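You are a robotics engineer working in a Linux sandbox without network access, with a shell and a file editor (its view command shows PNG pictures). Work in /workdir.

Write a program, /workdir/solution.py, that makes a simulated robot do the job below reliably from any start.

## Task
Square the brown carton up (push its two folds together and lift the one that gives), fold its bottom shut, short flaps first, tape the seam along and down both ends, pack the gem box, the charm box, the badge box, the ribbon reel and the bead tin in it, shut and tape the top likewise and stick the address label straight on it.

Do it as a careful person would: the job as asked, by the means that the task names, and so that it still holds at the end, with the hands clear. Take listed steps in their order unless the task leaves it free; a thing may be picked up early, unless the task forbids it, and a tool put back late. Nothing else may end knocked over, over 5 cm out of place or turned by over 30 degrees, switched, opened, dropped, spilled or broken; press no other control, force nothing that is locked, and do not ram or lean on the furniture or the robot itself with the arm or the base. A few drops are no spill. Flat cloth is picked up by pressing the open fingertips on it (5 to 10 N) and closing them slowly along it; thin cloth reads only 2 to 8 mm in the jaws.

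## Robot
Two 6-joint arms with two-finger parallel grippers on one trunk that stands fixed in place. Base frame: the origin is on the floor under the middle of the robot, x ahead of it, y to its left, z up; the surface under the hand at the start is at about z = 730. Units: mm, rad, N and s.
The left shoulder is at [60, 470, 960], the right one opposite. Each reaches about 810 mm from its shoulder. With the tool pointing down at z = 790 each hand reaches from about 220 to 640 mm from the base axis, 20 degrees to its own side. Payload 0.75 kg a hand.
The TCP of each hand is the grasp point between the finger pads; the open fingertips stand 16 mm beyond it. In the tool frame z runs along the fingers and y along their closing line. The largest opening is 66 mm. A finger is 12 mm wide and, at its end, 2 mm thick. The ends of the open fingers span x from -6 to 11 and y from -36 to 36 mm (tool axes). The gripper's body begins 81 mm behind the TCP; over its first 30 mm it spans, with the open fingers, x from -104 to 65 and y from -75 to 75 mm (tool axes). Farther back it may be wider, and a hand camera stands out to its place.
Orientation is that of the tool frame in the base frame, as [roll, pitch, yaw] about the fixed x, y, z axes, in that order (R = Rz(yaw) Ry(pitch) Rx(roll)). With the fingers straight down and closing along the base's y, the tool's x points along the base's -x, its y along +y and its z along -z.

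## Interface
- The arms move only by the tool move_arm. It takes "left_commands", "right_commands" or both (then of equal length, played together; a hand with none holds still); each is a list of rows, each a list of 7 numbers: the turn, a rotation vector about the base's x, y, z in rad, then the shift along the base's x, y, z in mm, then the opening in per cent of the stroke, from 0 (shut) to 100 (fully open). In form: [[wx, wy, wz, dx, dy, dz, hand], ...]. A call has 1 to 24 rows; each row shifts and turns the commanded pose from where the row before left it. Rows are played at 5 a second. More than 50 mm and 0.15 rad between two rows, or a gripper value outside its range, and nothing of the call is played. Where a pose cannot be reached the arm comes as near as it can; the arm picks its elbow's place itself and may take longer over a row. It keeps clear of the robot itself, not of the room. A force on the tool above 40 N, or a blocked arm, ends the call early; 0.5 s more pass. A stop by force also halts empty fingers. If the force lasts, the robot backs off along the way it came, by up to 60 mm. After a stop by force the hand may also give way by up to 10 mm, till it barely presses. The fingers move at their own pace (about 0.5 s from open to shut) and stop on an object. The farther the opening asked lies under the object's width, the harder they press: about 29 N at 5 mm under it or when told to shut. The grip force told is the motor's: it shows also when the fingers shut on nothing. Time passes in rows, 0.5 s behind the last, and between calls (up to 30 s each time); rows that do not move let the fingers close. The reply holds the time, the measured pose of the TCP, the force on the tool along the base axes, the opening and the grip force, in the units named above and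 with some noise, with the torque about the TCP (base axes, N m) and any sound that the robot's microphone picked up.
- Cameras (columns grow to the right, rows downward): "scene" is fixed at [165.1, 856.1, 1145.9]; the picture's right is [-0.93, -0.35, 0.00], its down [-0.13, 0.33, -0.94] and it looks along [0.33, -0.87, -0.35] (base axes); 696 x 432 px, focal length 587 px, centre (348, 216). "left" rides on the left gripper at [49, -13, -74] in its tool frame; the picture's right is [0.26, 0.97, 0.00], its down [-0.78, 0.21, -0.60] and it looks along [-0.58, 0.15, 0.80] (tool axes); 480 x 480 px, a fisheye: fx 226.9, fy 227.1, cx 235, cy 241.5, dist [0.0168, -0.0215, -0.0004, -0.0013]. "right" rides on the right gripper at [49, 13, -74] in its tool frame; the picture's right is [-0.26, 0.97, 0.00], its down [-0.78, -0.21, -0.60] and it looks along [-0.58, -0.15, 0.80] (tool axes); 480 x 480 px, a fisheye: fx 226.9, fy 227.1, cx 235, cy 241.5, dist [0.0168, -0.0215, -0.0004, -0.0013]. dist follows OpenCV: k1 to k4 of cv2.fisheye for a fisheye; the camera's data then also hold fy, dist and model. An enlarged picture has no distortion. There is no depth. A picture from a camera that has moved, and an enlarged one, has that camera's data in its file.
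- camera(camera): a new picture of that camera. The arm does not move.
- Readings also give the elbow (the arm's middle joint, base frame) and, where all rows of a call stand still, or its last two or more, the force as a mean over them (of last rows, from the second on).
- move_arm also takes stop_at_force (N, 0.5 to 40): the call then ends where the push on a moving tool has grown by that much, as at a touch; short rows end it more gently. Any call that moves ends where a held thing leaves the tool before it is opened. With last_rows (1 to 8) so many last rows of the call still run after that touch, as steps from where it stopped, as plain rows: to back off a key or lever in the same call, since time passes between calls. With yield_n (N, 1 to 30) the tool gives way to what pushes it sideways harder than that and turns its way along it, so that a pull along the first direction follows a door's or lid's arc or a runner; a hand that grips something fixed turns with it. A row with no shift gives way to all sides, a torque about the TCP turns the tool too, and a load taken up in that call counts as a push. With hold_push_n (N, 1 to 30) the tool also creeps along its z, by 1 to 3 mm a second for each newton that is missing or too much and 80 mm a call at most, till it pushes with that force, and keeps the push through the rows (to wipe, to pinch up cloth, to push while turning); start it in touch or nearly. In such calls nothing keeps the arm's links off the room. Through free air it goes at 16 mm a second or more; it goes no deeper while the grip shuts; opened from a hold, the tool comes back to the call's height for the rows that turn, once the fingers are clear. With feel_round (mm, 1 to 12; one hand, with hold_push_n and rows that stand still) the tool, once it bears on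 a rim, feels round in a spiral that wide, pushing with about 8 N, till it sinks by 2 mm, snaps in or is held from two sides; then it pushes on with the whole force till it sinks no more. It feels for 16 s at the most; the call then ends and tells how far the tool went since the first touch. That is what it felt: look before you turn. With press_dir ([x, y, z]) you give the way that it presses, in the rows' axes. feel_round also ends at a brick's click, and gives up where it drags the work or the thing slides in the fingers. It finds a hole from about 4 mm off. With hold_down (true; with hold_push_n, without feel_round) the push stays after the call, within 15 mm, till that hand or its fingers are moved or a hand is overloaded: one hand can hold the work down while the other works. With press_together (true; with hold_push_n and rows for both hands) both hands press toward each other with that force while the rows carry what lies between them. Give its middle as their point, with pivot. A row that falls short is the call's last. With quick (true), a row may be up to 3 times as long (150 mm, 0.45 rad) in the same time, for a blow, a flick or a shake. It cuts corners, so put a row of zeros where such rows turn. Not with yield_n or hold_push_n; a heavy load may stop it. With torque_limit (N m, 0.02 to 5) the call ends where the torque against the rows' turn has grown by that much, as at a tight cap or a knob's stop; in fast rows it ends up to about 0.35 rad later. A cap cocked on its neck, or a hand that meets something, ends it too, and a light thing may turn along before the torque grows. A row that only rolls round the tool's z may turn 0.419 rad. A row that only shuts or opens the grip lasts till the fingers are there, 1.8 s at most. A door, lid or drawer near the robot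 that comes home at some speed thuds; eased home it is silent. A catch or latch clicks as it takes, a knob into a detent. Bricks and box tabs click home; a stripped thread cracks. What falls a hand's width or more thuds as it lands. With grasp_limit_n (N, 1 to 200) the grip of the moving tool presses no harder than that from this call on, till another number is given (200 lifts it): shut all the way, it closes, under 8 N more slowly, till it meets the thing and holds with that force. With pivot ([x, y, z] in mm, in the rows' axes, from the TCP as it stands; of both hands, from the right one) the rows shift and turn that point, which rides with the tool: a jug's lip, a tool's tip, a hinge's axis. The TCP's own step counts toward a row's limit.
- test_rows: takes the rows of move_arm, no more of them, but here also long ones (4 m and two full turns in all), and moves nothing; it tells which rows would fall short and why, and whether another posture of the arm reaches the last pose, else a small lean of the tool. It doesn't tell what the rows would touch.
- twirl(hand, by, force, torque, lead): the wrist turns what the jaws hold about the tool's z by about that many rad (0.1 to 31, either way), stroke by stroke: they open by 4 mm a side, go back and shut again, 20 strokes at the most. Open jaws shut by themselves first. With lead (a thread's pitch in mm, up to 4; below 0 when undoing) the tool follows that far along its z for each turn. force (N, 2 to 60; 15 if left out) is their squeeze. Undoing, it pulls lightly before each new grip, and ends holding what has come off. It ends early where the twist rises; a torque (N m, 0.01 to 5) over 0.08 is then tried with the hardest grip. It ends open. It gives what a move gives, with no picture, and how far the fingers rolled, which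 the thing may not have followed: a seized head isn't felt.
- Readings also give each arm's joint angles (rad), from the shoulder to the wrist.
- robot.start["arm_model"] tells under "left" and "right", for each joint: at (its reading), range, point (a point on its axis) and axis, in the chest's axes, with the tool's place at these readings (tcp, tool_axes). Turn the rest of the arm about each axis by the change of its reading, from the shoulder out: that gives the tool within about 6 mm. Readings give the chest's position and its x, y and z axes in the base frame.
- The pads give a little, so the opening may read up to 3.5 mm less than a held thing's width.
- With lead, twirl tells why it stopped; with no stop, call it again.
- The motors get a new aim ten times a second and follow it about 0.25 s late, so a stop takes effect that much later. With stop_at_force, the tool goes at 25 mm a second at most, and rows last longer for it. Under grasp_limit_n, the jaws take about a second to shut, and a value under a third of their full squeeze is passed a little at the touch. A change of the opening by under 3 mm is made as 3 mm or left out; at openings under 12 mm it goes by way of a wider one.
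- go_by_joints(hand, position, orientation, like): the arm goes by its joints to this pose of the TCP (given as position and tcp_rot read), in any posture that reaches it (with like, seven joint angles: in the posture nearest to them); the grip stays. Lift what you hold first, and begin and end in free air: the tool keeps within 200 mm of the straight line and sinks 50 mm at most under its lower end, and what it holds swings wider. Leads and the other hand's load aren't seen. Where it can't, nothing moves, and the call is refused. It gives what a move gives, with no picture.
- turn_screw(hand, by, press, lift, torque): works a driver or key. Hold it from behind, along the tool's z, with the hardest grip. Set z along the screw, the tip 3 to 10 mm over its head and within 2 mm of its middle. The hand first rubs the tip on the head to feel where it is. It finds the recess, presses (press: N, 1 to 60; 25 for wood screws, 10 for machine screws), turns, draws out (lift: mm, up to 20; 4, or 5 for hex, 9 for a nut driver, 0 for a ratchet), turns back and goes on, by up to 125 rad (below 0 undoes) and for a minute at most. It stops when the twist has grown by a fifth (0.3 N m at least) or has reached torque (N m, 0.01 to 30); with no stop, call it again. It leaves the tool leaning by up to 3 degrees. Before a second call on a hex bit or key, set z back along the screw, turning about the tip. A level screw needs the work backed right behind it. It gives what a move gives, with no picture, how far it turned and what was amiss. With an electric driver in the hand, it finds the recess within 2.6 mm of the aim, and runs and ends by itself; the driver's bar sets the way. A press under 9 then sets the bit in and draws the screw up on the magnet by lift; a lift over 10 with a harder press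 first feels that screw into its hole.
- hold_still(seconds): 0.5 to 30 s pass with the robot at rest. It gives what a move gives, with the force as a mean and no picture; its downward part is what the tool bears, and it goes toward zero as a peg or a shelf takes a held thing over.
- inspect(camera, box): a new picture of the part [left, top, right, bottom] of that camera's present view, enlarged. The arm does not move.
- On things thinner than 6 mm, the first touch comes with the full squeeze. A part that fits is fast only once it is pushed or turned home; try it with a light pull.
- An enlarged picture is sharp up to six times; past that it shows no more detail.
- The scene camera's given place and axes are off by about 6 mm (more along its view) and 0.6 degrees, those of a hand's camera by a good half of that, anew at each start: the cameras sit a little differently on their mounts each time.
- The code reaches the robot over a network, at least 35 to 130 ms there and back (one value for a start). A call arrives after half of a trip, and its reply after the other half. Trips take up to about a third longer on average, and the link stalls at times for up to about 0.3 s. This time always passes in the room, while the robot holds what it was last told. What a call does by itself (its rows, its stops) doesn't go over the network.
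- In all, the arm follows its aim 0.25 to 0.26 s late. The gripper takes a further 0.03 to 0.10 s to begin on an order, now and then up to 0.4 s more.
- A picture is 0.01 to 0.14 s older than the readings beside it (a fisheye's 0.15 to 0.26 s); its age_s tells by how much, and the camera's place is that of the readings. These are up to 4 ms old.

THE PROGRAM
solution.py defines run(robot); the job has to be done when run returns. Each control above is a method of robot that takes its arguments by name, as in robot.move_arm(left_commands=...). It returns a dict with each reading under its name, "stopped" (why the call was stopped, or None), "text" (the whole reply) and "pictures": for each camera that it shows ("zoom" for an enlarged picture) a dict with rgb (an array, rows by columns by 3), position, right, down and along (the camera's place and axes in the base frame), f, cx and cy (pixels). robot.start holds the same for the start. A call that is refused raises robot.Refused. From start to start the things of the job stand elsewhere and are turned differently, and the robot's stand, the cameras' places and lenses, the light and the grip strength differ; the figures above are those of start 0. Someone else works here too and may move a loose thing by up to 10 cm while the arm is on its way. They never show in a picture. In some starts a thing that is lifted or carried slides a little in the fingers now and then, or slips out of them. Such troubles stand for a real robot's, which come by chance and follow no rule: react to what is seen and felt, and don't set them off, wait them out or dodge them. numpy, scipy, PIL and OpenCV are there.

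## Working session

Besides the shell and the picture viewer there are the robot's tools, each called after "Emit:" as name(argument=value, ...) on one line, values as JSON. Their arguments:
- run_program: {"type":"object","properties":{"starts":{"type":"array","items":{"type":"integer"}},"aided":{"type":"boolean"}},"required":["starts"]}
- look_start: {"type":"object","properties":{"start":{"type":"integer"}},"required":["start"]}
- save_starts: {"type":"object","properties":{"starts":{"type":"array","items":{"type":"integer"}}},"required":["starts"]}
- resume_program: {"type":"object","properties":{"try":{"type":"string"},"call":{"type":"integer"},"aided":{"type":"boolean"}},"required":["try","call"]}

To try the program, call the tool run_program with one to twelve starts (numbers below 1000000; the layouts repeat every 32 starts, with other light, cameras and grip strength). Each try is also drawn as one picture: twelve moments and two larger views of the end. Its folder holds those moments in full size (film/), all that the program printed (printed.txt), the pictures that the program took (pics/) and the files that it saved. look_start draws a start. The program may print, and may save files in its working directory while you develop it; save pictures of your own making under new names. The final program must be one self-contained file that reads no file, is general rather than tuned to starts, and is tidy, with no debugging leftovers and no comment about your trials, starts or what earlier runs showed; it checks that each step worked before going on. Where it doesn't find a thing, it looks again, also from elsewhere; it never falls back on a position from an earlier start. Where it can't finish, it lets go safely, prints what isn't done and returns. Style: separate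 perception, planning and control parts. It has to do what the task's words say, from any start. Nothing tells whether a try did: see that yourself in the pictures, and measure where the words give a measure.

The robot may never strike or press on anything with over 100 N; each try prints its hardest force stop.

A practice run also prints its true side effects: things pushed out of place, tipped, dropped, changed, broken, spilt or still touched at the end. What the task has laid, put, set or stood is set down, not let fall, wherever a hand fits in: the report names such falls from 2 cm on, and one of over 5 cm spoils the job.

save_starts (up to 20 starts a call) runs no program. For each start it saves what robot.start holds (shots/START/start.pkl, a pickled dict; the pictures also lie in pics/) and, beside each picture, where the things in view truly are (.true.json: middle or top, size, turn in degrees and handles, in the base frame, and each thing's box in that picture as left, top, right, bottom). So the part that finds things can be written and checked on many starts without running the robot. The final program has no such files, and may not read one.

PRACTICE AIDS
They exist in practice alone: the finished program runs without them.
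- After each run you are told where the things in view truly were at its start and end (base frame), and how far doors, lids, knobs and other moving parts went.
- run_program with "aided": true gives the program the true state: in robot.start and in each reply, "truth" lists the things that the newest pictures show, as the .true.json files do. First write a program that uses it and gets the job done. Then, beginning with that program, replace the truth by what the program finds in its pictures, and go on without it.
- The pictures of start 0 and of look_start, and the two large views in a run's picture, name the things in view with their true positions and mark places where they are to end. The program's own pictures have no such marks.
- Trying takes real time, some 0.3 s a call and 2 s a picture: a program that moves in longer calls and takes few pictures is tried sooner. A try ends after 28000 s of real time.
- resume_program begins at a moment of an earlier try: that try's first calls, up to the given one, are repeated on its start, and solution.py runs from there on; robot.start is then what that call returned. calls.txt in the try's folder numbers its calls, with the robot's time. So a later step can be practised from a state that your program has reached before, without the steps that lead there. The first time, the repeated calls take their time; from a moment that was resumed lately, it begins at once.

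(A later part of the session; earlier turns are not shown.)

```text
truly, at the end (base frame, mm): brown carton middle [435.0, 7.0, 777.0], turned -27.0 degrees; address label middle [386.0, -91.0, 825.0], turned 63.0 degrees; brown carton left top flap middle [333.0, -28.0, 818.0], turned to 91.5 degrees (shut 90.0, open 0.0); brown carton back top flap middle [381.0, -95.0, 823.0], turned to 90.4 degrees (shut 90.0, open 0.0); brown carton front top flap middle [418.0, -27.0, 823.0], turned to 90.4 degrees (shut 90.0, open 0.0); brown carton left wall middle [300.0, -10.0, 777.0], turned to 90.6 degrees (shut 90.0, open 0.0); brown carton back wall middle [363.0, -129.0, 777.0], turned to 89.4 degrees (shut 90.0, open 0.0); brown carton right top flap middle [465.0, -95.0, 818.0], turned to 91.3 degrees (shut 90.0, open 0.0); red tape gun middle [506.0, -253.0, 759.0], turned 1.0 degrees; label feeder middle [541.0, -390.0, 767.0], turned -90.0 degrees
truly, parts that move: brown carton back bottom flap turns from 90 (shut) to 0 (open) degrees: 0 at the start, -1.8 to 90.4 on the way, 90 at the end; brown carton back wall turns from 90 (shut) to 0 (open) degrees: 178 at the start, 45 to 178 on the way, 89.4 at the end; brown carton front bottom flap turns from 90 (shut) to 0 (open) degrees: 0 at the start, -1.6 to 90.5 on the way, 90 at the end; brown carton left bottom flap turns from 90 (shut) to 0 (open) degrees: 0 at the start, 0 to 158.7 on the way, 89.7 at the end; brown carton back top flap turns from 90 (shut) to 0 (open) degrees: 0 at the start, -1.3 to 90.5 on the way, 90.4 at the end; brown carton left wall turns from 90 (shut) to 0 (open) degrees: 2 at the start, 2 to 95.3 on the way, 90.6 at the end; brown carton front top flap turns from 90 (shut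) to 0 (open) degrees: 0 at the start, 0 to 90.5 on the way, 90.4 at the end; brown carton left top flap turns from 90 (shut) to 0 (open) degrees: 0 at the start, 0 to 156.2 on the way, 91.5 at the end
== survey 85 (cpu 16) [467 133   0   2]
   table 732.8 E 297 gun [ 505.9 -227. ] label [ 522.1 -386.7    0.2] shares [9.7 9.2 9.3 9.  9.9 9.8 8.8 9.9]
== square 136 (cpu 3) [510 118  -5  91]
spot [395 -45 152  20  35  23  20  60  33  63  58  77  38  29]
== stand 158 (cpu 3) [386 -42 153  85]
   short [ 4.9  5.5 -0.3] [-8.3  3.5  0.7]
   [167] STOP stopped in row 2 (left hand): the held thing left the tool <shut_carton:2288 fold_short_flaps:2125>
   gun 0.95 [-1.1 -1.   0.9]
   tape + + + + + + + + + + + + + 9 8
== tape 277 (cpu 5) [380 -58 154  90]
turn [420.4 -13.2] 12.07
== turn 310 (cpu 4) [423 -11  60  91]
spot [420  30 135  68  90  42  44]
== pack 498 (cpu 4) [422  29 135  89]
spot [415 -45 148  40  24  19  22  29  40  30  27  73]
   short [ 3.7  2.8 -1. ] [-6.5  2.6  0.4]
   [533] STOP stopped in row 2 (left hand): the held thing left the tool <shut_carton:2288 fold_short_flaps:2125>
   gun 0.96 [-0.  -1.1  1.2]
   tape + + + + + + + + + + + + + 11 12
== tape2 645 (cpu 8) [405 -58 153  89]
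label -20.0 25.0 1
   label [-1.7  1.2 -0.6 14.2] 0.79
   label on top [-0.8 32.5  0.2]
== label 716 (cpu 2) [405 -59 153  88]

start 104: the program ran to its end; ended at 1286 s after 780 calls; force stops 0; side effects: none; picture: runs/099_start104/film.png
truly, at the start (base frame, mm): brown carton middle [453.0, 59.0, 732.0], turned -95.0 degrees; gem box middle [417.0, 301.0, 744.0], turned -100.0 degrees; brown carton inside top [414.0, 63.0, 808.0], turned -95.0 degrees; charm box middle [321.0, 249.0, 745.0], turned 93.0 degrees; badge box middle [635.0, 272.0, 742.0], turned 77.0 degrees; ribbon reel middle [516.0, 250.0, 744.0], turned 134.0 degrees; bead tin middle [650.0, 412.0, 743.0], turned 116.0 degrees; address label middle [439.0, -435.0, 805.0], turned -117.0 degrees; brown carton back bottom flap middle [356.0, -83.0, 741.0], turned to 0.0 degrees (shut 90.0, open 0.0); brown carton front bottom flap middle [369.0, 67.0, 732.0], turned to 0.0 degrees (shut 90.0, open 0.0); brown carton left bottom flap middle [376.0, 101.0, 738.0], turned to 0.0 degrees (shut 90.0, open 0.0); brown carton back wall middle [440.0, -90.0, 741.0], turned to 178.0 degrees (shut 90.0, open 0.0); brown carton left wall middle [456.0, 94.0, 738.0], turned to 2.0 degrees (shut 90.0, open 0.0); brown carton back top flap middle [523.0, -98.0, 741.0], turned to 0.0 degrees (shut 90.0, open 0.0); brown carton front top flap middle [536.0, 52.0, 732.0], turned to 0.0 degrees (shut 90.0, open 0.0); brown carton left top flap middle [536.0, 87.0, 738.0], turned to 0.0 degrees (shut 90.0, open 0.0)
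truly, at the end (base frame, mm): brown carton middle [472.0, -5.0, 777.0], turned -32.0 degrees; address label middle [411.0, -99.0, 825.0], turned 59.0 degrees; brown carton left top flap middle [366.0, -32.0, 819.0], turned to 90.0 degrees (shut 90.0, open 0.0); brown carton back top flap middle [406.0, -100.0, 823.0], turned to 90.3 degrees (shut 90.0, open 0.0); brown carton back wall middle [386.0, -133.0, 777.0], turned to 87.8 degrees (shut 90.0, open 0.0); brown carton left wall middle [334.0, -10.0, 777.0], turned to 92.2 degrees (shut 90.0, open 0.0); brown carton front top flap middle [452.0, -38.0, 823.0], turned to 90.2 degrees (shut 90.0, open 0.0); brown carton right top flap middle [493.0, -106.0, 819.0], turned to 90.0 degrees (shut 90.0, open 0.0); brown carton right wall middle [524.0, -128.0, 777.0], turned to 92.2 degrees (shut 90.0, open 0.0); red tape gun middle [525.0, -254.0, 759.0], turned 0.0 degrees; label feeder middle [462.0, -447.0, 767.0], turned -117.0 degrees
truly, parts that move: brown carton back bottom flap turns from 90 (shut) to 0 (open) degrees: 0 at the start, -2 to 90.3 on the way, 90 at the end; brown carton front bottom flap turns from 90 (shut) to 0 (open) degrees: 0 at the start, -1.7 to 90.5 on the way, 90 at the end; brown carton left bottom flap turns from 90 (shut) to 0 (open) degrees: 0 at the start, 0 to 154.2 on the way, 89.7 at the end; brown carton back wall turns from 90 (shut) to 0 (open) degrees: 178 at the start, 45 to 178 on the way, 87.8 at the end; brown carton left wall turns from 90 (shut) to 0 (open) degrees: 2 at the start, 2 to 135 on the way, 92.2 at the end; brown carton back top flap turns from 90 (shut) to 0 (open) degrees: 0 at the start, -1.9 to 90.5 on the way, 90.3 at the end; brown carton front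 top flap turns from 90 (shut) to 0 (open) degrees: 0 at the start, 0 to 90.4 on the way, 90.2 at the end; brown carton left top flap turns from 90 (shut) to 0 (open) degrees: 0 at the start, 0 to 167 on the way, 90 at the end
== survey 85 (cpu 14) [455  63  -5   2]
   table 731.1 E 293 gun [ 504.3 -275.8] label [ 444.6 -431.6  -26.7] shares [ 9.1  9.8  9.8  9.   9.8 10.   8.8  9.7]
== square 142 (cpu 4) [505  84  -6  91]
spot [425 -75 148  54  26  29  18  32  35  54  58  59  48  36]
== stand 165 (cpu 11) [421 -70 149  85]
   short [2.4 3.3 0.2] [-9.3  3.9  0.7]
   gun 0.98 [-3.3 -0.   3.1]
   tape + + + + + + + + + + + + + 10 10
== tape 274 (cpu 3) [420 -82 145  92]
turn [439.7 -36.8] 14.36
== turn 307 (cpu 2) [440 -36  71  88]
spot [375  30 142  27  44  21  51]
== pack 494 (cpu 5) [377  27 143  83]
spot [425 -60 148  54  37  23  18  33  47  33  28  65]
   short [3.  4.5 1.2] [-6.9  2.2  0.7]
   gun 0.98 [ 4.8  0.1 -4.6]
   tape + + + + + + + + + + + 0 0 + 11
   tape + + + + + + + + + + + 0 0 + +
   gun 0.97 [ 1.3  0.6 -1.7]
   tape + + + + + + + + + + + + + + 12
== tape2 712 (cpu 11) [431 -65 149  88]
label -30.0 35.0 1
   label [-3.4 -1.3 -0.4 12.5] 0.94
   label on top [-0.2 34.8  0.4]
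== label 780 (cpu 1) [432 -65 149  88]

start 106: the program ran to its end; ended at 1820 s after 1428 calls; force stops 0; side effects: none; picture: runs/099_start106/film.png
truly, at the start (base frame, mm): brown carton middle [441.0, 167.0, 732.0], turned -91.0 degrees; gem box middle [373.0, 451.0, 744.0], turned 99.0 degrees; brown carton inside top [401.0, 168.0, 808.0], turned -91.0 degrees; charm box middle [493.0, 551.0, 745.0], turned -12.0 degrees; badge box middle [591.0, 493.0, 742.0], turned -174.0 degrees; ribbon reel middle [337.0, 330.0, 744.0], turned -76.0 degrees; bead tin middle [476.0, 433.0, 743.0], turned -14.0 degrees; address label middle [505.0, -348.0, 805.0], turned -72.0 degrees; brown carton back bottom flap middle [353.0, 19.0, 741.0], turned to 0.0 degrees (shut 90.0, open 0.0); brown carton back wall middle [437.0, 17.0, 741.0], turned to 178.0 degrees (shut 90.0, open 0.0); brown carton front bottom flap middle [357.0, 169.0, 732.0], turned to 0.0 degrees (shut 90.0, open 0.0); brown carton left bottom flap middle [362.0, 204.0, 738.0], turned to 0.0 degrees (shut 90.0, open 0.0); brown carton back top flap middle [521.0, 15.0, 741.0], turned to 0.0 degrees (shut 90.0, open 0.0); red tape gun middle [449.0, -181.0, 759.0], turned 2.0 degrees; brown carton left wall middle [442.0, 202.0, 738.0], turned to 2.0 degrees (shut 90.0, open 0.0); brown carton front top flap middle [524.0, 165.0, 732.0], turned to 0.0 degrees (shut 90.0, open 0.0)
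truly, at the end (base frame, mm): brown carton middle [352.0, -22.0, 777.0], turned 136.0 degrees; gem box middle [375.0, 29.0, 750.0], turned -137.0 degrees; brown carton inside top [406.0, 33.0, 738.0], turned 136.0 degrees; charm box middle [493.0, 551.0, 745.0], turned -12.0 degrees; badge box middle [417.0, 76.0, 770.0], turned -129.0 degrees; ribbon reel middle [359.0, 16.0, 778.0], turned -144.0 degrees; bead tin middle [449.0, 43.0, 761.0], turned 42.0 degrees; address label middle [505.0, -348.0, 805.0], turned -72.0 degrees; label feeder middle [530.0, -339.0, 767.0], turned -72.0 degrees; brown carton right top flap middle [327.0, 110.0, 857.0], turned to -0.0 degrees (shut 90.0, open 0.0); brown carton back top flap middle [462.0, 86.0, 861.0], turned to -0.3 degrees (shut 90.0, open 0.0)
truly, parts that move: brown carton back bottom flap turns from 90 (shut) to 0 (open) degrees: 0 at the start, -1.5 to 90.4 on the way, 90 at the end; brown carton back wall turns from 90 (shut) to 0 (open) degrees: 178 at the start, 46.9 to 178 on the way, 89.1 at the end; brown carton front bottom flap turns from 90 (shut) to 0 (open) degrees: 0 at the start, -2 to 90.5 on the way, 90.1 at the end; brown carton left bottom flap turns from 90 (shut) to 0 (open) degrees: 0 at the start, -0.6 to 155.5 on the way, 89.7 at the end; brown carton back top flap turns from 90 (shut) to 0 (open) degrees: 0 at the start, -3.7 to 0.6 on the way, -0.3 at the end; brown carton left wall turns from 90 (shut) to 0 (open) degrees: 2 at the start, 2 to 94.4 on the way, 90.9 at the end; brown carton front top flap turns from 90 (shut) to 0 (open) degrees: 0 at the start, 0 to 5.8 on the way, 1.1 at the end; brown carton left top flap turns from 90 (shut) to 0 (open) degrees: 0 at the start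, 0 to 0 on the way, -0 at the end
pu 17) [358 -15 156  84]
   short [ 3.5  2.6 -0.4] [-7.7  3.1  1. ]
   gun 0.9 [-4.3 -0.4  3.4]
   tape + + + + + + + + + + + + + + +
== tape 292 (cpu 3) [357 -24 150  91]
turn [397.2 -39.1] 14.34
== turn 325 (cpu 15) [401 -40  50  91]
spot [420  30 135 116  22  40  43]
   in badge False [ 0. -0.  0.] [('badge', 44)]
   in ribbo False [0. 0. 0.] [('badge', 44)]
   in bead  False [0. 0. 0.] [('badge', 41), ('bead ', 81)]
the bead tin is not seen in the carton; backing off
     at [476] pack_item:2375
the bead tin is nowhere to be seen; backing off
     at [542] pack_item:2367 find:1843 seek:1835
the bead tin is nowhere to be seen; backing off
     at [604] pack_item:2367 find:1843 seek:1835
the bead tin is nowhere to be seen; backing off
     at [667] pack_item:2367 find:1843 seek:1835
the bead tin is nowhere to be seen; backing off
     at [672] pack:2383 persist:1959 pack_item:2367 find:1843 seek:1835
the bead tin is nowhere to be seen; backing off
     at [732] pack_item:2367 find:1843 seek:1835
the bead tin is nowhere to be seen; backing off
     at [794] pack_item:2367 find:1843 seek:1835
the bead tin is nowhere to be seen; backing off
     at [856] pack_item:2367 find:1843 seek:1835
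the bead tin is nowhere to be seen; backing off
     at [918] pack_item:2367 find:1843 seek:1835
the bead tin is nowhere to be seen; backing off
     at [923] pack:2383 persist:1959 pack_item:2367 find:1843 seek:1835
the bead tin is nowhere to be seen; backing off
     at [983] pack_item:2367 find:1843 seek:1835
the bead tin is nowhere to be seen; backing off
     at [1045] pack_item:2367 find:1843 seek:1835
the bead tin is nowhere to be seen; backing off
     at [1107] pack_item:2367 find:1843 seek:1835
the bead tin is nowhere to be seen; backing off
     at [1169] pack_item:2367 find:1843 seek:1835
the bead tin is nowhere to be seen; backing off
     at [1174] pack:2383 persist:1959 pack_item:2367 find:1843 seek:1835
the bead tin is nowhere to be seen; backing off
     at [1234] pack_item:2367 find:1843 seek:1835
the bead tin is nowhere to be seen; backing off
     at [1296] pack_item:2367 find:1843 seek:1835
the bead tin is nowhere to be seen; backing off
     at [1358] pack_item:2367 find:1843 seek:1835
the bead tin is nowhere to be seen; backing off
     at [1420] pack_item:2367 find:1843 seek:1835
the bead tin is nowhere to be seen; backing off
     at [1425] pack:2383 persist:1959 pack_item:2367 find:1843 seek:1835
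FAILED Stuck('the bead tin is nowhere to be seen')

start 116: the program ran to its end; ended at 1848 s after 1083 calls; force stops 5, the hardest at 40 N; side effects: oc gun is still touched; picture: runs/099_start116/film.png
truly, at the start (base frame, mm): gem box middle [492.0, 360.0, 744.0], turned -69.0 degrees; brown carton inside top [457.0, 154.0, 808.0], turned -90.0 degrees; charm box middle [395.0, 320.0, 745.0], turned 142.0 degrees; badge box middle [442.0, 476.0, 742.0], turned 62.0 degrees; ribbon reel middle [616.0, 470.0, 744.0], turned 37.0 degrees; bead tin middle [610.0, 353.0, 743.0], turned -42.0 degrees; address label middle [619.0, -338.0, 805.0], turned -115.0 degrees; brown carton back bottom flap middle [411.0, 4.0, 741.0], turned to 0.0 degrees (shut 90.0, open 0.0); brown carton right bottom flap middle [415.0, -31.0, 734.0], turned to -0.0 degrees (shut 90.0, open 0.0); brown carton left bottom flap middle [417.0, 189.0, 738.0], turned to 0.0 degrees (shut 90.0, open 0.0); brown carton back wall middle [495.0, 3.0, 741.0], turned to 178.0 degrees (shut 90.0, open 0.0); brown carton front bottom flap middle [413.0, 154.0, 732.0], turned to 0.0 degrees (shut 90.0, open 0.0); brown carton right wall middle [495.0, -32.0, 734.0], turned to 2.0 degrees (shut 90.0, open 0.0); brown carton left wall middle [497.0, 188.0, 738.0], turned to 2.0 degrees (shut 90.0, open 0.0); brown carton back top flap middle [579.0, 3.0, 741.0], turned to 0.0 degrees (shut 90.0, open 0.0); brown carton left top flap middle [577.0, 188.0, 738.0], turned to 0.0 degrees (shut 90.0, open 0.0)
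truly, at the end (base frame, mm): brown carton middle [407.0, -121.0, 777.0], turned 146.0 degrees; address label middle [620.0, -338.0, 805.0], turned -115.0 degrees; red tape gun middle [556.0, -227.0, 805.0], turned 0.0 degrees; brown carton left wall middle [545.0, -122.0, 777.0], turned to 92.1 degrees (shut 90.0, open 0.0); brown carton left top flap middle [514.0, -99.0, 819.0], turned to 90.0 degrees (shut 90.0, open 0.0); label feeder middle [643.0, -350.0, 767.0], turned -115.0 degrees; brown carton front top flap middle [428.0, -90.0, 823.0], turned to 90.2 degrees (shut 90.0, open 0.0); brown carton back top flap middle [476.0, -29.0, 823.0], turned to 90.3 degrees (shut 90.0, open 0.0); brown carton back wall middle [498.0, 3.0, 777.0], turned to 87.9 degrees (shut 90.0, open 0.0); brown carton right top flap middle [391.0, -19.0, 819.0], turned to 90.0 degrees (shut 90.0, open 0.0); brown carton right wall middle [360.0, 3.0, 777.0], turned to 92.1 degrees (shut 90.0, open 0.0)
truly, parts that move: brown carton back bottom flap turns from 90 (shut) to 0 (open) degrees: 0 at the start, -2.6 to 90.4 on the way, 90 at the end; brown carton right bottom flap turns from 90 (shut) to 0 (open) degrees: -0 at the start, -0 to 157.7 on the way, 89.7 at the end; brown carton left bottom flap turns from 90 (shut) to 0 (open) degrees: 0 at the start, 0 to 155.2 on the way, 89.7 at the end; brown carton back wall turns from 90 (shut) to 0 (open) degrees: 178 at the start, 45.4 to 178 on the way, 87.9 at the end; brown carton front bottom flap turns from 90 (shut) to 0 (open) degrees: 0 at the start, -4.1 to 90.5 on the way, 90 at the end; brown carton right wall turns from 90 (shut) to 0 (open) degrees: 2 at the start, 2 to 134.6 on the way, 92.1 at the end; brown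 carton left wall turns from 90 (shut) to 0 (open) degrees: 2 at the start, 2 to 134.6 on the way, 92.1 at the end; brown carton back top flap turns from 90 (shut) to 0 (open) degrees: 0 at the start, -2.3 to 90.4 on the way, 90.3 at the end
] STOP stopped in row 2 (left hand): the held thing left the tool <shut_carton:2288 fold_short_flaps:2125>
   [194] STOP stopped in row 2 (right hand): the held thing left the tool <shut_carton:2288 fold_short_flaps:2125>
spot [445 -15 148  18  36  10  13  36  69  80  62  42]
   gun 0.92 [-1.4 -1.6  3.8]
the right hand cannot reach its place; backing off
     at [269] shut_carton:2292 tape_seam:2237 roll:2227 move:1652
spot [445 -15 148  18  36  10  13  36  69  80  62  41]
slide
slide
   gun 0.89 [ 16.7  -0.5 -20.4]
   tape + + + + + + + -0 -0 -0 1 1 + 6 7
   tape + + + + + + + 1 1 2 2 1 + 6 7
spot [445 -30 148  18  38  19  15  40  67  72  60  40]
slide
   gun 0.93 [ 12.4  -0.6 -13. ]
   tape + + + + + + + + 0 -0 0 + + 7 7
   tape + + + + + + + + 0 2 1 + + 11 11
   gun 0.87 [ 20.3   0.  -25.7]
   tape + + + + + + + + + + -0 + + 6 7
   tape + + + + + + + + + + 0 + + 9 9
Not done well: the tape does not show all along the seam and down both ends
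== tape 612 (cpu 36) [440 -41 156  92]
turn [440.5   4.4] 18.39
== turn 643 (cpu 1) [443   4  71  89]
spot [435  30 135  31  93  37  38]
spot [435  45 135  31  81  44  21]
== pack 838 (cpu 5) [434  42 135  84]
spot [455 -45 148  28  30  24  16  54  14  27  37  59]
   short [4.5 4.9 0.8] [-6.7  1.6  1.4]
   gun 0.93 [ 2.1 -1.6  1. ]
   [954] STOP stopped in row 8 (right hand): the force on the tool passed its limit at 40 N (the readings are from after the stop) <shut_carton:2292 tape_seam:2264>
a move ended early; backing off
     at [954] shut_carton:2292 tape_seam:2264 put_back:1891 move:1660
   [960] STOP stopped in row 8 (right hand): the force on the tool passed its limit at 40 N (the readings are from after the stop) <>
the carton is not where it was; backing off
     at [979] shut_carton:2292 tape_seam:2216 update:1862
   [986] STOP stopped in row 8 (right hand): the force on the tool passed its limit at 40 N (the readings are from after the stop) <>
the carton is not where it was; backing off
     at [1003] shut_carton:2292 tape_seam:2216 update:1862
   gun 0.89 [ 2.5 -1.9 -1. ]
   [1077] STOP stopped in row 8 (right hand): the force on the tool passed its limit at 40 N (the readings are from after the stop) <shut_carton:2292 tape_seam:2264>
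a move ended early; backing off
     at [1077] shut_carton:2292 tape_seam:2264 put_back:1891 move:1660
   [1083] STOP stopped in row 8 (right hand): the force on the tool passed its limit at 40 N (the readings are from after the stop) <>
FAILED Stuck('a move ended early')

start 117: the program ran to its end; ended at 1134 s after 701 calls; force stops 0; side effects: none; picture: runs/099_start117/film.png
truly, at the start (base frame, mm): brown carton middle [363.0, 108.0, 732.0], turned -56.0 degrees; gem box middle [374.0, 385.0, 744.0], turned 98.0 degrees; brown carton inside top [330.0, 86.0, 808.0], turned -56.0 degrees; charm box middle [282.0, 503.0, 745.0], turned 77.0 degrees; badge box middle [478.0, 476.0, 742.0], turned 102.0 degrees; ribbon reel middle [571.0, 278.0, 744.0], turned 87.0 degrees; bead tin middle [614.0, 389.0, 743.0], turned -147.0 degrees; address label middle [393.0, -419.0, 805.0], turned -85.0 degrees; brown carton front bottom flap middle [294.0, 61.0, 732.0], turned to 0.0 degrees (shut 90.0, open 0.0); brown carton left bottom flap middle [277.0, 92.0, 738.0], turned to 0.0 degrees (shut 90.0, open 0.0); brown carton back bottom flap middle [379.0, -63.0, 741.0], turned to 0.0 degrees (shut 90.0, open 0.0); brown carton left wall middle [343.0, 137.0, 738.0], turned to 2.0 degrees (shut 90.0, open 0.0); brown carton back wall middle [448.0, -16.0, 741.0], turned to 178.0 degrees (shut 90.0, open 0.0); brown carton left top flap middle [409.0, 182.0, 738.0], turned to 0.0 degrees (shut 90.0, open 0.0); brown carton front top flap middle [432.0, 155.0, 732.0], turned to 0.0 degrees (shut 90.0, open 0.0); brown carton back top flap middle [517.0, 32.0, 741.0], turned to 0.0 degrees (shut 90.0, open 0.0)
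truly, at the end (base frame, mm): brown carton middle [455.0, 51.0, 777.0], turned -28.0 degrees; address label middle [406.0, -46.0, 825.0], turned 59.0 degrees; brown carton back top flap middle [401.0, -51.0, 823.0], turned to 90.6 degrees (shut 90.0, open 0.0); brown carton back wall middle [383.0, -85.0, 777.0], turned to 90.0 degrees (shut 90.0, open 0.0); brown carton left top flap middle [354.0, 17.0, 816.0], turned to 94.9 degrees (shut 90.0, open 0.0); brown carton right top flap middle [485.0, -51.0, 816.0], turned to 94.7 degrees (shut 90.0, open 0.0); brown carton front top flap middle [437.0, 17.0, 823.0], turned to 90.6 degrees (shut 90.0, open 0.0); brown carton left wall middle [320.0, 35.0, 777.0], turned to 90.0 degrees (shut 90.0, open 0.0); red tape gun middle [456.0, -237.0, 759.0], turned 1.0 degrees; label feeder middle [419.0, -417.0, 767.0], turned -85.0 degrees; carton leaflet middle [739.0, -8.0, 863.0], turned -90.0 degrees
truly, parts that move: brown carton front bottom flap turns from 90 (shut) to 0 (open) degrees: 0 at the start, -1.7 to 90.8 on the way, 90 at the end; brown carton left bottom flap turns from 90 (shut) to 0 (open) degrees: 0 at the start, 0 to 159.1 on the way, 89.7 at the end; brown carton back bottom flap turns from 90 (shut) to 0 (open) degrees: 0 at the start, -1.8 to 90.8 on the way, 90 at the end; brown carton left wall turns from 90 (shut) to 0 (open) degrees: 2 at the start, 2 to 134.1 on the way, 90 at the end; brown carton back wall turns from 90 (shut) to 0 (open) degrees: 178 at the start, 45.9 to 178 on the way, 90 at the end; brown carton left top flap turns from 90 (shut) to 0 (open) degrees: 0 at the start, 0 to 158.1 on the way, 94.9 at the end; brown carton front top flap turns from 90 (shut) to 0 (open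) degrees: 0 at the start, 0 to 90.8 on the way, 90.6 at the end; brown carton back top flap turns from 90 (shut) to 0 (open) degrees: 0 at the start, -1.9 to 90.8 on the way, 90.6 at the end
== survey 85 (cpu 15) [367 106  34   2]
   table 728.8 E 243 gun [ 451.4 -231.8] label [ 394.1 -420.4    4.9] shares [9.  9.3 9.8 9.8 9.8 9.3 8.9 8.8]
== square 143 (cpu 5) [491 113 -11  90]
spot [375 -30 156  54  23  23  37  44  31  69  59  59  26  35]
== stand 163 (cpu 5) [369 -25 157  84]
   short [5.  5.3 0.4] [-10.4   4.1   2.2]
   [174] STOP stopped in row 1 (left hand): the held thing left the tool <shut_carton:2288 fold_short_flaps:2125>
   gun 0.91 [ 4.7 -0.8 -6.3]
   tape + + + + + + + + + + + + + 11 11
== tape 280 (cpu 3) [374 -33 154  90]
turn [394.2 -17.8] 13.36
== turn 311 (cpu 7) [397 -19  51  91]
spot [420  30 135 122  66  41  43]
== pack 490 (cpu 4) [424  30 135  89]
spot [415 -15 152  94  24  13  36  25  20  33  33  68]
   short [ 2.5  1.5 -2.1] [-8.   2.6  0.4]
   [522] STOP stopped in row 3 (left hand): the held thing left the tool <shut_carton:2288 fold_short_flaps:2125>
   gun 0.91 [ 12.1  -1.  -18.4]
   tape + + + + + + + + + + + + + + +
== tape2 629 (cpu 9) [422 -18 152  90]
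label -50.0 40 1
   label [ 0.9 -0.6  1.6 19.2] 0.62
   label on top [-1.7 33.1 -2.9]
== label 701 (cpu 2) [423 -18 152  90]

start 118: the program ran to its end; ended at 1123 s after 696 calls; force stops 0; side effects: none; picture: runs/099_start118/film.png
truly, at the start (base frame, mm): gem box middle [326.0, 370.0, 744.0], turned 60.0 degrees; brown carton inside top [440.0, 230.0, 808.0], turned -114.0 degrees; charm box middle [336.0, 481.0, 745.0], turned -43.0 degrees; badge box middle [578.0, 489.0, 742.0], turned 143.0 degrees; ribbon reel middle [434.0, 458.0, 744.0], turned -143.0 degrees; bead tin middle [612.0, 350.0, 743.0], turned 10.0 degrees; address label middle [502.0, -389.0, 805.0], turned -100.0 degrees; brown carton back bottom flap middle [340.0, 110.0, 741.0], turned to 0.0 degrees (shut 90.0, open 0.0); brown carton back wall middle [416.0, 77.0, 741.0], turned to 178.0 degrees (shut 90.0, open 0.0); brown carton back top flap middle [493.0, 43.0, 741.0], turned to 0.0 degrees (shut 90.0, open 0.0); brown carton left bottom flap middle [418.0, 278.0, 738.0], turned to 0.0 degrees (shut 90.0, open 0.0); brown carton front bottom flap middle [400.0, 248.0, 732.0], turned to 0.0 degrees (shut 90.0, open 0.0); brown carton left wall middle [491.0, 246.0, 738.0], turned to 2.0 degrees (shut 90.0, open 0.0); red tape gun middle [449.0, -231.0, 759.0], turned 2.0 degrees; brown carton front top flap middle [553.0, 180.0, 732.0], turned to 0.0 degrees (shut 90.0, open 0.0); brown carton left top flap middle [564.0, 214.0, 738.0], turned to 0.0 degrees (shut 90.0, open 0.0)
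truly, at the end (base frame, mm): brown carton middle [439.0, 39.0, 777.0], turned -25.0 degrees; address label middle [392.0, -60.0, 825.0], turned 64.0 degrees; brown carton back top flap middle [385.0, -63.0, 823.0], turned to 90.3 degrees (shut 90.0, open 0.0); brown carton back wall middle [368.0, -98.0, 777.0], turned to 87.9 degrees (shut 90.0, open 0.0); brown carton left top flap middle [337.0, 1.0, 819.0], turned to 90.1 degrees (shut 90.0, open 0.0); brown carton right top flap middle [471.0, -60.0, 819.0], turned to 90.2 degrees (shut 90.0, open 0.0); brown carton front top flap middle [423.0, 4.0, 823.0], turned to 90.2 degrees (shut 90.0, open 0.0); brown carton left wall middle [303.0, 19.0, 777.0], turned to 92.1 degrees (shut 90.0, open 0.0); brown carton right wall middle [505.0, -78.0, 777.0], turned to 92.1 degrees (shut 90.0, open 0.0); red tape gun middle [460.0, -238.0, 759.0], turned -1.0 degrees; label feeder middle [528.0, -393.0, 767.0], turned -100.0 degrees
truly, parts that move: brown carton back bottom flap turns from 90 (shut) to 0 (open) degrees: 0 at the start, -2.8 to 90.4 on the way, 90 at the end; brown carton back wall turns from 90 (shut) to 0 (open) degrees: 178 at the start, 46.9 to 178 on the way, 87.9 at the end; brown carton back top flap turns from 90 (shut) to 0 (open) degrees: 0 at the start, -2.1 to 90.5 on the way, 90.3 at the end; brown carton left bottom flap turns from 90 (shut) to 0 (open) degrees: 0 at the start, 0 to 156.3 on the way, 89.7 at the end; brown carton front bottom flap turns from 90 (shut) to 0 (open) degrees: 0 at the start, -2.1 to 90.5 on the way, 90 at the end; brown carton left wall turns from 90 (shut) to 0 (open) degrees: 2 at the start, 2 to 96.5 on the way, 92.1 at the end; brown carton front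 top flap turns from 90 (shut) to 0 (open) degrees: 0 at the start, 0 to 90.4 on the way, 90.2 at the end; brown carton left top flap turns from 90 (shut) to 0 (open) degrees: 0 at the start, 0 to 157.6 on the way, 90.1 at the end
== survey 85 (cpu 14) [483 221 -23   2]
   table 730.2 E 249 gun [ 460.6 -224.1] label [ 515.4 -382.1   -8.9] shares [ 8.8  9.3  8.7  9.4 10.   9.4  9.2  9.7]
== square 139 (cpu 5) [482 166 -10  87]
spot [375 -30 156  48  21  24  44  44  30  71  59  59  28  35]
== stand 161 (cpu 4) [372 -25 158  83]
   short [4.5 6.5 0.9] [-9.3  3.5  1. ]
   [172] STOP stopped in row 2 (right hand): the held thing left the tool <shut_carton:2288 fold_short_flaps:2125>
   gun 0.89 [ 11.5  -0.4 -14.9]
   tape + + + + + + + + + + + + + 9 10
== tape 278 (cpu 3) [372 -39 155  92]
turn [391.5 -23.7] 12.9
== turn 309 (cpu 7) [394 -24  51  89]
spot [420  30 135 116  61  41  44]
== pack 488 (cpu 4) [426  29 135  85]
spot [415 -15 152  88  16  13  58  26  20  33  34  69]
   short [ 5.3  3.1 -1.4] [-5.9  2.   0.9]
   [519] STOP stopped in row 2 (left hand): the held thing left the tool <shut_carton:2288 fold_short_flaps:2125>
   gun 0.89 [ 12.8   0.1 -19. ]
   tape + + + + + + + + + + + + + + +
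== tape2 626 (cpu 8) [414 -25 156  88]
label -20.0 25.0 1
   label [-3.7  1.6  0.5 14.9] 0.89
   label on top [-1.4 32.9 -0.3]
== label 696 (cpu 2) [413 -24 156  88]

start 122: the program ran to its end; ended at 1235 s after 721 calls; force stops 0; side effects: none; picture: runs/099_start122/film.png
truly, at the start (base frame, mm): brown carton middle [402.0, 189.0, 732.0], turned -74.0 degrees; gem box middle [371.0, 394.0, 744.0], turned 31.0 degrees; brown carton inside top [364.0, 178.0, 808.0], turned -74.0 degrees; charm box middle [478.0, 531.0, 745.0], turned 27.0 degrees; badge box middle [501.0, 394.0, 742.0], turned -144.0 degrees; ribbon reel middle [293.0, 517.0, 744.0], turned -20.0 degrees; bead tin middle [581.0, 527.0, 743.0], turned 2.0 degrees; address label middle [548.0, -354.0, 805.0], turned -65.0 degrees; brown carton back bottom flap middle [362.0, 22.0, 741.0], turned to 0.0 degrees (shut 90.0, open 0.0); brown carton back wall middle [442.0, 45.0, 741.0], turned to 178.0 degrees (shut 90.0, open 0.0); brown carton front bottom flap middle [321.0, 166.0, 732.0], turned to 0.0 degrees (shut 90.0, open 0.0); brown carton left bottom flap middle [315.0, 201.0, 738.0], turned to 0.0 degrees (shut 90.0, open 0.0); brown carton left wall middle [392.0, 223.0, 738.0], turned to 2.0 degrees (shut 90.0, open 0.0); brown carton back top flap middle [523.0, 67.0, 741.0], turned to 0.0 degrees (shut 90.0, open 0.0); red tape gun middle [449.0, -181.0, 759.0], turned 2.0 degrees; brown carton front top flap middle [482.0, 212.0, 732.0], turned to 0.0 degrees (shut 90.0, open 0.0)
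truly, at the end (base frame, mm): brown carton middle [389.0, -35.0, 777.0], turned 156.0 degrees; charm box middle [445.0, -8.0, 762.0], turned -101.0 degrees; badge box middle [419.0, 77.0, 769.0], turned -109.0 degrees; bead tin middle [461.0, 67.0, 762.0], turned 80.0 degrees; address label middle [548.0, -354.0, 805.0], turned -65.0 degrees; label feeder middle [571.0, -343.0, 767.0], turned -65.0 degrees
truly, parts that move: brown carton back bottom flap turns from 90 (shut) to 0 (open) degrees: 0 at the start, -2.1 to 90.4 on the way, 90 at the end; brown carton back wall turns from 90 (shut) to 0 (open) degrees: 178 at the start, 45.9 to 178 on the way, 90.7 at the end; brown carton front bottom flap turns from 90 (shut) to 0 (open) degrees: 0 at the start, -1.7 to 90.4 on the way, 90 at the end; brown carton left bottom flap turns from 90 (shut) to 0 (open) degrees: 0 at the start, 0 to 154.4 on the way, 89.7 at the end; brown carton left wall turns from 90 (shut) to 0 (open) degrees: 2 at the start, 2 to 94.8 on the way, 89.3 at the end; brown carton back top flap turns from 90 (shut) to 0 (open) degrees: 0 at the start, -5.8 to 4.4 on the way, 1.5 at the end; brown carton front top flap turns from 90 (shut) to 0 (open) degrees: 0 at the start, -1.2 to 5.8 on the way, 1.5 at the end; brown carton left top flap turns from 90 (shut) to 0 (open) degrees: 0 at the start, 0 to 114.8 on the way, 68.6 at the end
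== survey 85 (cpu 15) [405 187  15   2]
   table 729.1 E 241 gun [ 449.4 -182.4] label [ 546.1 -358.1   24.1] shares [ 9.6  9.5  9.7  9.7 10.   9.8  9.7  9.8]
== square 141 (cpu 5) [465 171  -3  89]
spot [355 -15 156  36  10  14  19  30  36  66  55  54  14  37]
== stand 160 (cpu 12) [345  -9 157  83]
spot [355 -15 156  36  10  14  19  30  36  66  55  54  14  37]
   short [ 3.9  2.3 -0.5] [-4.8  1.6  1.3]
   [169] STOP stopped in row 1 (left hand): the held thing left the tool <shut_carton:2288 fold_short_flaps:2125>
   gun 0.96 [ 18.   -1.3 -15. ]
   tape + + + + + + + + + + + + + 12 +
== tape 277 (cpu 16) [339 -22 154  88]
turn [398.9  -7.4] 4.37
== turn 310 (cpu 15) [400  -6  51  91]
spot [420  30 135 124  21  41  43]
the badge box was moved; backing off
     at [372] pack_item:2372 take_item:2320
   in badge False [0. 0. 0.] [('badge', 48)]
   in ribbo False [-0.  0.  0.] [('badge', 48)]
   in bead  False [0. 0. 0.] [('badge', 38), ('bead ', 41)]
   in charm True [-6.6 18.1  0.2] [('badge', 38), ('bead ', 41)]
== pack 522 (cpu 5) [416  35 135  91]
spot [395  15 152  76  10   2  59  25  17  30  33  66]
   short [ 3.7  0.8 -1.7] [-4.8  2.1  1.7]
a short flap does not go in; backing off
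     at [572] shut_carton:2288 fold_short_flaps:2134
spot [395  15 152  76  10   2  59  25  17  30  33  66]
   short [ 0.4 -3.6 -2.7] [ 8.7  0.5 -2.1]
a long flap catches on the short ones; backing off
     at [623] shut_carton:2291 fold_long_flaps:2168
spot [395  15 152  76  10   2  59  25  17  30  33  66]
   short [ 0.8 -4.2 -2.7] [ 8.8 -0.9 -2.1]
a long flap catches on the short ones; backing off
     at [661] shut_carton:2291 fold_long_flaps:2168
spot [395  15 152  76  10   2  59  25  17  30  33  66]
   short [ 0.7 -3.4 -2.4] [ 7.3 -0.6 -2.2]
a long flap catches on the short ones; backing off
     at [714] shut_carton:2291 fold_long_flaps:2168
FAILED Stuck('a long flap catches on the short ones')

start 124: the program ran to its end; ended at 1193 s after 734 calls; force stops 0; side effects: none; picture: runs/099_start124/film.png
truly, at the start (base frame, mm): brown carton middle [347.0, 50.0, 732.0], turned -81.0 degrees; gem box middle [384.0, 289.0, 744.0], turned 117.0 degrees; brown carton inside top [307.0, 44.0, 808.0], turned -81.0 degrees; charm box middle [286.0, 402.0, 745.0], turned 0.0 degrees; badge box middle [546.0, 427.0, 742.0], turned 150.0 degrees; ribbon reel middle [395.0, 440.0, 744.0], turned 81.0 degrees; bead tin middle [533.0, 136.0, 743.0], turned 61.0 degrees; address label middle [488.0, -439.0, 805.0], turned -89.0 degrees; brown carton left bottom flap middle [262.0, 73.0, 738.0], turned to 0.0 degrees (shut 90.0, open 0.0); brown carton front bottom flap middle [264.0, 38.0, 732.0], turned to 0.0 degrees (shut 90.0, open 0.0); brown carton back bottom flap middle [287.0, -111.0, 741.0], turned to 0.0 degrees (shut 90.0, open 0.0); brown carton left wall middle [341.0, 85.0, 738.0], turned to 2.0 degrees (shut 90.0, open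 0.0); brown carton back wall middle [370.0, -98.0, 741.0], turned to 178.0 degrees (shut 90.0, open 0.0); brown carton left top flap middle [420.0, 98.0, 738.0], turned to 0.0 degrees (shut 90.0, open 0.0); brown carton front top flap middle [429.0, 63.0, 732.0], turned to 0.0 degrees (shut 90.0, open 0.0); brown carton back top flap middle [453.0, -85.0, 741.0], turned to 0.0 degrees (shut 90.0, open 0.0)
truly, at the end (base frame, mm): brown carton middle [464.0, 0.0, 777.0], turned -25.0 degrees; address label middle [419.0, -97.0, 825.0], turned 65.0 degrees; brown carton left top flap middle [362.0, -38.0, 819.0], turned to 90.0 degrees (shut 90.0, open 0.0); brown carton back top flap middle [410.0, -101.0, 823.0], turned to 90.3 degrees (shut 90.0, open 0.0); brown carton back wall middle [394.0, -136.0, 777.0], turned to 87.7 degrees (shut 90.0, open 0.0); brown carton left wall middle [328.0, -20.0, 777.0], turned to 92.3 degrees (shut 90.0, open 0.0); brown carton front top flap middle [448.0, -34.0, 823.0], turned to 90.2 degrees (shut 90.0, open 0.0); red tape gun middle [460.0, -282.0, 759.0], turned 1.0 degrees; label feeder middle [514.0, -439.0, 767.0], turned -89.0 degrees
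truly, parts that move: brown carton left bottom flap turns from 90 (shut) to 0 (open) degrees: 0 at the start, 0 to 156.9 on the way, 89.7 at the end; brown carton front bottom flap turns from 90 (shut) to 0 (open) degrees: 0 at the start, -1.7 to 90.4 on the way, 90 at the end; brown carton back bottom flap turns from 90 (shut) to 0 (open) degrees: 0 at the start, -1.9 to 90.4 on the way, 90 at the end; brown carton left wall turns from 90 (shut) to 0 (open) degrees: 2 at the start, 2 to 135 on the way, 92.3 at the end; brown carton back wall turns from 90 (shut) to 0 (open) degrees: 178 at the start, 45 to 178 on the way, 87.7 at the end; brown carton left top flap turns from 90 (shut) to 0 (open) degrees: 0 at the start, 0 to 154.8 on the way, 90 at the end; brown carton front top flap turns from 90 (shut) to 0 (open) degrees: 0 at the start, 0 to 90.4 on the way, 90.2 at the end; brown carton back top flap turns from 90 (shut) to 0 (open) degrees: 0 at the start, -1.2 to 90.4 on the way, 90.3 at the end
== survey 85 (cpu 15) [348  53  10   2]
   table 728.9 E 241 gun [ 453. -277.] label [ 493.5 -436.5    1.5] shares [ 6.9  9.   8.8  8.9  8.9 10.   9.   9.9]
== square 144 (cpu 5) [481 131  -5  91]
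spot [415 -60 152  96  23  41  46  50  27  63  61  83  38  37]
== stand 169 (cpu 4) [409 -56 153  86]
   short [ 4.9  5.6 -1.3] [-10.3   4.2   0.7]
   [178] STOP stopped in row 1 (left hand): the held thing left the tool <shut_carton:2288 fold_short_flaps:2125>
   gun 0.95 [-1.  -0.5  0.1]
   tape + + + + + + + + + + + + + 9 9
== tape 287 (cpu 3) [408 -72 151  93]
turn [428.  -26.7] 17.47
== turn 318 (cpu 2) [428 -26  69  88]
spot [420  30 135 124  52  41  43]
spot [405  30 135 109  65  27  44]
== pack 521 (cpu 5) [411  27 134  88]
spot [425 -45 148 106  35  21  46  31  39  28  28  69]
   short [ 4.1  5.7 -0.4] [-6.2  3.   1. ]
   [554] STOP stopped in row 1 (left hand): the held thing left the tool <shut_carton:2288 fold_short_flaps:2125>
   gun 0.93 [-2.3 -0.7  2.3]
   tape + + + + + + + + + + + + + + +
== tape2 666 (cpu 3) [430 -66 155  88]
label -20.0 30.0 1
   label [ 0.8  1.4 -0.  16. ] 0.86
   label on top [-4.  31.1 -0.1]
== label 734 (cpu 2) [430 -65 155  88]

start 125: the program ran to its end; ended at 905 s after 498 calls; force stops 13, the hardest at 44 N; side effects: none; picture: runs/099_start125/film.png
truly, at the start (base frame, mm): brown carton middle [464.0, 43.0, 732.0], turned -84.0 degrees; gem box middle [414.0, 327.0, 744.0], turned 179.0 degrees; brown carton inside top [424.0, 39.0, 808.0], turned -84.0 degrees; charm box middle [351.0, 424.0, 745.0], turned -157.0 degrees; badge box middle [332.0, 242.0, 742.0], turned 9.0 degrees; ribbon reel middle [558.0, 435.0, 744.0], turned 151.0 degrees; bead tin middle [460.0, 454.0, 743.0], turned -151.0 degrees; address label middle [398.0, -436.0, 805.0], turned -88.0 degrees; brown carton back bottom flap middle [396.0, -115.0, 741.0], turned to 0.0 degrees (shut 90.0, open 0.0); brown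 carton front bottom flap middle [380.0, 34.0, 732.0], turned to 0.0 degrees (shut 90.0, open 0.0); brown carton left bottom flap middle [380.0, 70.0, 738.0], turned to 0.0 degrees (shut 90.0, open 0.0); brown carton right bottom flap middle [403.0, -149.0, 734.0], turned to -0.0 degrees (shut 90.0, open 0.0); brown carton back wall middle [479.0, -106.0, 741.0], turned to 178.0 degrees (shut 90.0, open 0.0); brown carton left wall middle [460.0, 78.0, 738.0], turned to 2.0 degrees (shut 90.0, open 0.0); brown carton back top flap middle [562.0, -97.0, 741.0], turned to 0.0 degrees (shut 90.0, open 0.0); brown carton front top flap middle [547.0, 52.0, 732.0], turned to 0.0 degrees (shut 90.0, open 0.0)
truly, at the end (base frame, mm): brown carton middle [450.0, 7.0, 851.0], turned 151.0 degrees; gem box middle [414.0, 327.0, 744.0], turned 179.0 degrees; brown carton inside top [413.0, -60.0, 891.0], turned 151.0 degrees; charm box middle [351.0, 424.0, 745.0], turned -157.0 degrees; badge box middle [332.0, 242.0, 742.0], turned 9.0 degrees; ribbon reel middle [558.0, 435.0, 744.0], turned 151.0 degrees; bead tin middle [460.0, 454.0, 743.0], turned -151.0 degrees; address label middle [398.0, -435.0, 805.0], turned -89.0 degrees
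truly, parts that move: brown carton back bottom flap turns from 90 (shut) to 0 (open) degrees: 0 at the start, -1.6 to 90.4 on the way, 89.4 at the end; brown carton front bottom flap turns from 90 (shut) to 0 (open) degrees: 0 at the start, -1.7 to 90.4 on the way, 90 at the end; brown carton left bottom flap turns from 90 (shut) to 0 (open) degrees: 0 at the start, 0 to 156.5 on the way, 89.7 at the end; brown carton right bottom flap turns from 90 (shut) to 0 (open) degrees: -0 at the start, -0 to 154.6 on the way, 89.7 at the end; brown carton back wall turns from 90 (shut) to 0 (open) degrees: 178 at the start, 45 to 178 on the way, 87.7 at the end; brown carton left wall turns from 90 (shut) to 0 (open) degrees: 2 at the start, 2 to 135 on the way, 92.3 at the end; brown carton back top flap turns from 90 (shut) to 0 (open) degrees: 0 at the start, -0.3 to 4.7 on the way, 1.6 at the end; brown carton front top flap turns from 90 (shut) to 0 (open) degrees: 0 at the start, -1.2 to 2 on the way, -0.6 at the end
] STOP stopped in row 5 (right hand): the force on the tool passed its limit at 40 N (the readings are from after the stop) <shut_carton:2292 tape_seam:2219 take_gun:2197>
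a move ended early; backing off
     at [387] take_gun:2197 move:1660
   [399] STOP stopped in row 7 (right hand): the force on the tool passed its limit at 44 N (the readings are from after the stop) <shut_carton:2292 tape_seam:2219 take_gun:2197>
a move ended early; backing off
     at [399] take_gun:2197 move:1660
   [410] STOP right hand out of reach, approached as far as the arm can: row 2 (row 2: joint 4 at its end (1 is at the shoulder); short by 6.0 m <shut_carton:2292 tape_seam:2219 take_gun:2197>
   [414] STOP right hand out of reach, approached as far as the arm can: row 1 (row 1: joint 4 at its end (1 is at the shoulder); short by 28.0  <shut_carton:2292 tape_seam:2219 take_gun:2202 settle:1676>
a move ended early; backing off
     at [414] take_gun:2202 settle:1676
a move ended early; backing off
     at [419] shut_carton:2292 tape_seam:2219 persist:1959 take_gun:2202 settle:1676
spot [415 -60 148  92  25  46 -25  51  56  76  49  40]
   [448] STOP stopped in row 5 (right hand): the force on the tool passed its limit at 40 N (the readings are from after the stop) <shut_carton:2292 tape_seam:2219 take_gun:2197>
a move ended early; backing off
     at [448] take_gun:2197 move:1660
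   [460] STOP stopped in row 6 (right hand): the force on the tool passed its limit at 40 N (the readings are from after the stop) <shut_carton:2292 tape_seam:2219 take_gun:2197>
a move ended early; backing off
     at [460] take_gun:2197 move:1660
   [471] STOP right hand out of reach, approached as far as the arm can: row 2 (row 2: joint 4 at its end (1 is at the shoulder); short by 7.0 m <shut_carton:2292 tape_seam:2219 take_gun:2197>
   [475] STOP right hand out of reach, approached as far as the arm can: row 1 (row 1: joint 4 at its end (1 is at the shoulder); short by 26.0  <shut_carton:2292 tape_seam:2219 take_gun:2202 settle:1676>
a move ended early; backing off
     at [475] take_gun:2202 settle:1676
   [487] STOP stopped in row 5 (right hand): the force on the tool passed its limit at 40 N (the readings are from after the stop) <shut_carton:2292 tape_seam:2219 take_gun:2197>
a move ended early; backing off
     at [487] take_gun:2197 move:1660
a move ended early; backing off
     at [492] shut_carton:2292 tape_seam:2219 persist:1959 take_gun:2197 move:1660
FAILED Stuck('a move ended early')

start 127: the program ran to its end; ended at 1199 s after 744 calls; force stops 0; side effects: none; picture: runs/099_start127/film.png
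truly, at the start (base frame, mm): brown carton middle [411.0, 148.0, 732.0], turned -82.0 degrees; gem box middle [482.0, 330.0, 744.0], turned -179.0 degrees; brown carton inside top [371.0, 143.0, 808.0], turned -82.0 degrees; charm box middle [322.0, 341.0, 745.0], turned 3.0 degrees; badge box middle [573.0, 229.0, 742.0], turned 62.0 degrees; ribbon reel middle [480.0, 472.0, 744.0], turned 145.0 degrees; bead tin middle [320.0, 473.0, 743.0], turned 180.0 degrees; address label middle [471.0, -403.0, 805.0], turned -68.0 degrees; brown carton back bottom flap middle [347.0, -11.0, 741.0], turned to 0.0 degrees (shut 90.0, open 0.0); brown carton front bottom flap middle [327.0, 137.0, 732.0], turned to 0.0 degrees (shut 90.0, open 0.0); brown carton left bottom flap middle [327.0, 172.0, 738.0], turned to 0.0 degrees (shut 90.0, open 0.0); brown carton back wall middle [430.0, 0.0, 741.0], turned to 178.0 degrees (shut 90.0, open 0.0); brown carton left wall middle [406.0, 183.0, 738.0], turned to 2.0 degrees (shut 90.0, open 0.0); brown carton back top flap middle [513.0, 11.0, 741.0], turned to 0.0 degrees (shut 90.0, open 0.0); brown carton front top flap middle [494.0, 159.0, 732.0], turned to 0.0 degrees (shut 90.0, open 0.0); brown carton left top flap middle [485.0, 193.0, 738.0], turned to 0.0 degrees (shut 90.0, open 0.0)
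truly, at the end (base frame, mm): brown carton middle [442.0, 32.0, 777.0], turned -25.0 degrees; address label middle [395.0, -68.0, 825.0], turned 65.0 degrees; brown carton back top flap middle [388.0, -70.0, 823.0], turned to 90.2 degrees (shut 90.0, open 0.0); brown carton back wall middle [372.0, -105.0, 777.0], turned to 87.8 degrees (shut 90.0, open 0.0); brown carton left top flap middle [340.0, -7.0, 819.0], turned to 89.9 degrees (shut 90.0, open 0.0); brown carton right top flap middle [475.0, -66.0, 819.0], turned to 89.9 degrees (shut 90.0, open 0.0); brown carton front top flap middle [426.0, -3.0, 823.0], turned to 90.2 degrees (shut 90.0, open 0.0); brown carton left wall middle [306.0, 10.0, 777.0], turned to 92.2 degrees (shut 90.0, open 0.0); brown carton right wall middle [509.0, -84.0, 777.0], turned to 92.2 degrees (shut 90.0, open 0.0); red tape gun middle [460.0, -234.0, 759.0], turned 0.0 degrees; label feeder middle [495.0, -393.0, 767.0], turned -68.0 degrees
truly, parts that move: brown carton back bottom flap turns from 90 (shut) to 0 (open) degrees: 0 at the start, -1.6 to 90.4 on the way, 90 at the end; brown carton front bottom flap turns from 90 (shut) to 0 (open) degrees: 0 at the start, -1.5 to 90.4 on the way, 90 at the end; brown carton left bottom flap turns from 90 (shut) to 0 (open) degrees: 0 at the start, 0 to 154.4 on the way, 89.7 at the end; brown carton back wall turns from 90 (shut) to 0 (open) degrees: 178 at the start, 45 to 178 on the way, 87.8 at the end; brown carton left wall turns from 90 (shut) to 0 (open) degrees: 2 at the start, 2 to 130.8 on the way, 92.2 at the end; brown carton back top flap turns from 90 (shut) to 0 (open) degrees: 0 at the start, -2.7 to 90.4 on the way, 90.2 at the end; brown carton front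 top flap turns from 90 (shut) to 0 (open) degrees: 0 at the start, 0 to 90.4 on the way, 90.2 at the end; brown carton left top flap turns from 90 (shut) to 0 (open) degrees: 0 at the start, -1.3 to 166.9 on the way, 89.9 at the end
== survey 85 (cpu 14) [415 152   8   2]
   table 732.1 E 245 gun [ 454.8 -227.3] label [ 477.4 -399.6   22. ] shares [ 8.7  9.   9.3  9.3 10.   9.6  9.7  9.8]
== square 146 (cpu 6) [483 152  -5  91]
spot [375 -30 156  52  20  26  49  44  30  72  60  60  29  36]
the left hand meets something; backing off
     at [155] stand_for_shutting:2100 stand_at_best:2089 carry_carton:2044 settle:1681
spot [375 -30 156  52  20  26  49  44  30  72  60  60  29  36]
== stand 190 (cpu 15) [372 -32 157  80]
   short [4.4 3.7 0.2] [-6.6  3.   1.6]
   [199] STOP stopped in row 2 (left hand): the held thing left the tool <shut_carton:2288 fold_short_flaps:2125>
   gun 0.8 [-6.6 -1.1  5.1]
   tape + + + + + + + + + + + + + 9 10
== tape 309 (cpu 5) [370 -54 156  93]
turn [410.4  -8.6] 13.51
== turn 341 (cpu 7) [410 -10  48  88]
spot [420  30 135 120  62  41  44]
== pack 529 (cpu 5) [423  29 135  88]
spot [415 -15 152  92  20  13  51  28  20  34  35  69]
   short [3.7 4.4 0.2] [-6.3  3.   2.4]
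   [563] STOP stopped in row 2 (left hand): the held thing left the tool <shut_carton:2288 fold_short_flaps:2125>
   gun 0.79 [-2.5 -1.4  4.9]
   tape + + + + + + + + + + + + + + +
== tape2 672 (cpu 9) [414 -36 156  88]
label -20.0 35.0 1
   label [-0.7  2.9  0.8 16.4] 0.95
   label on top [-1.3 34.1 -0.1]
== label 744 (cpu 2) [412 -34 155  88]
```

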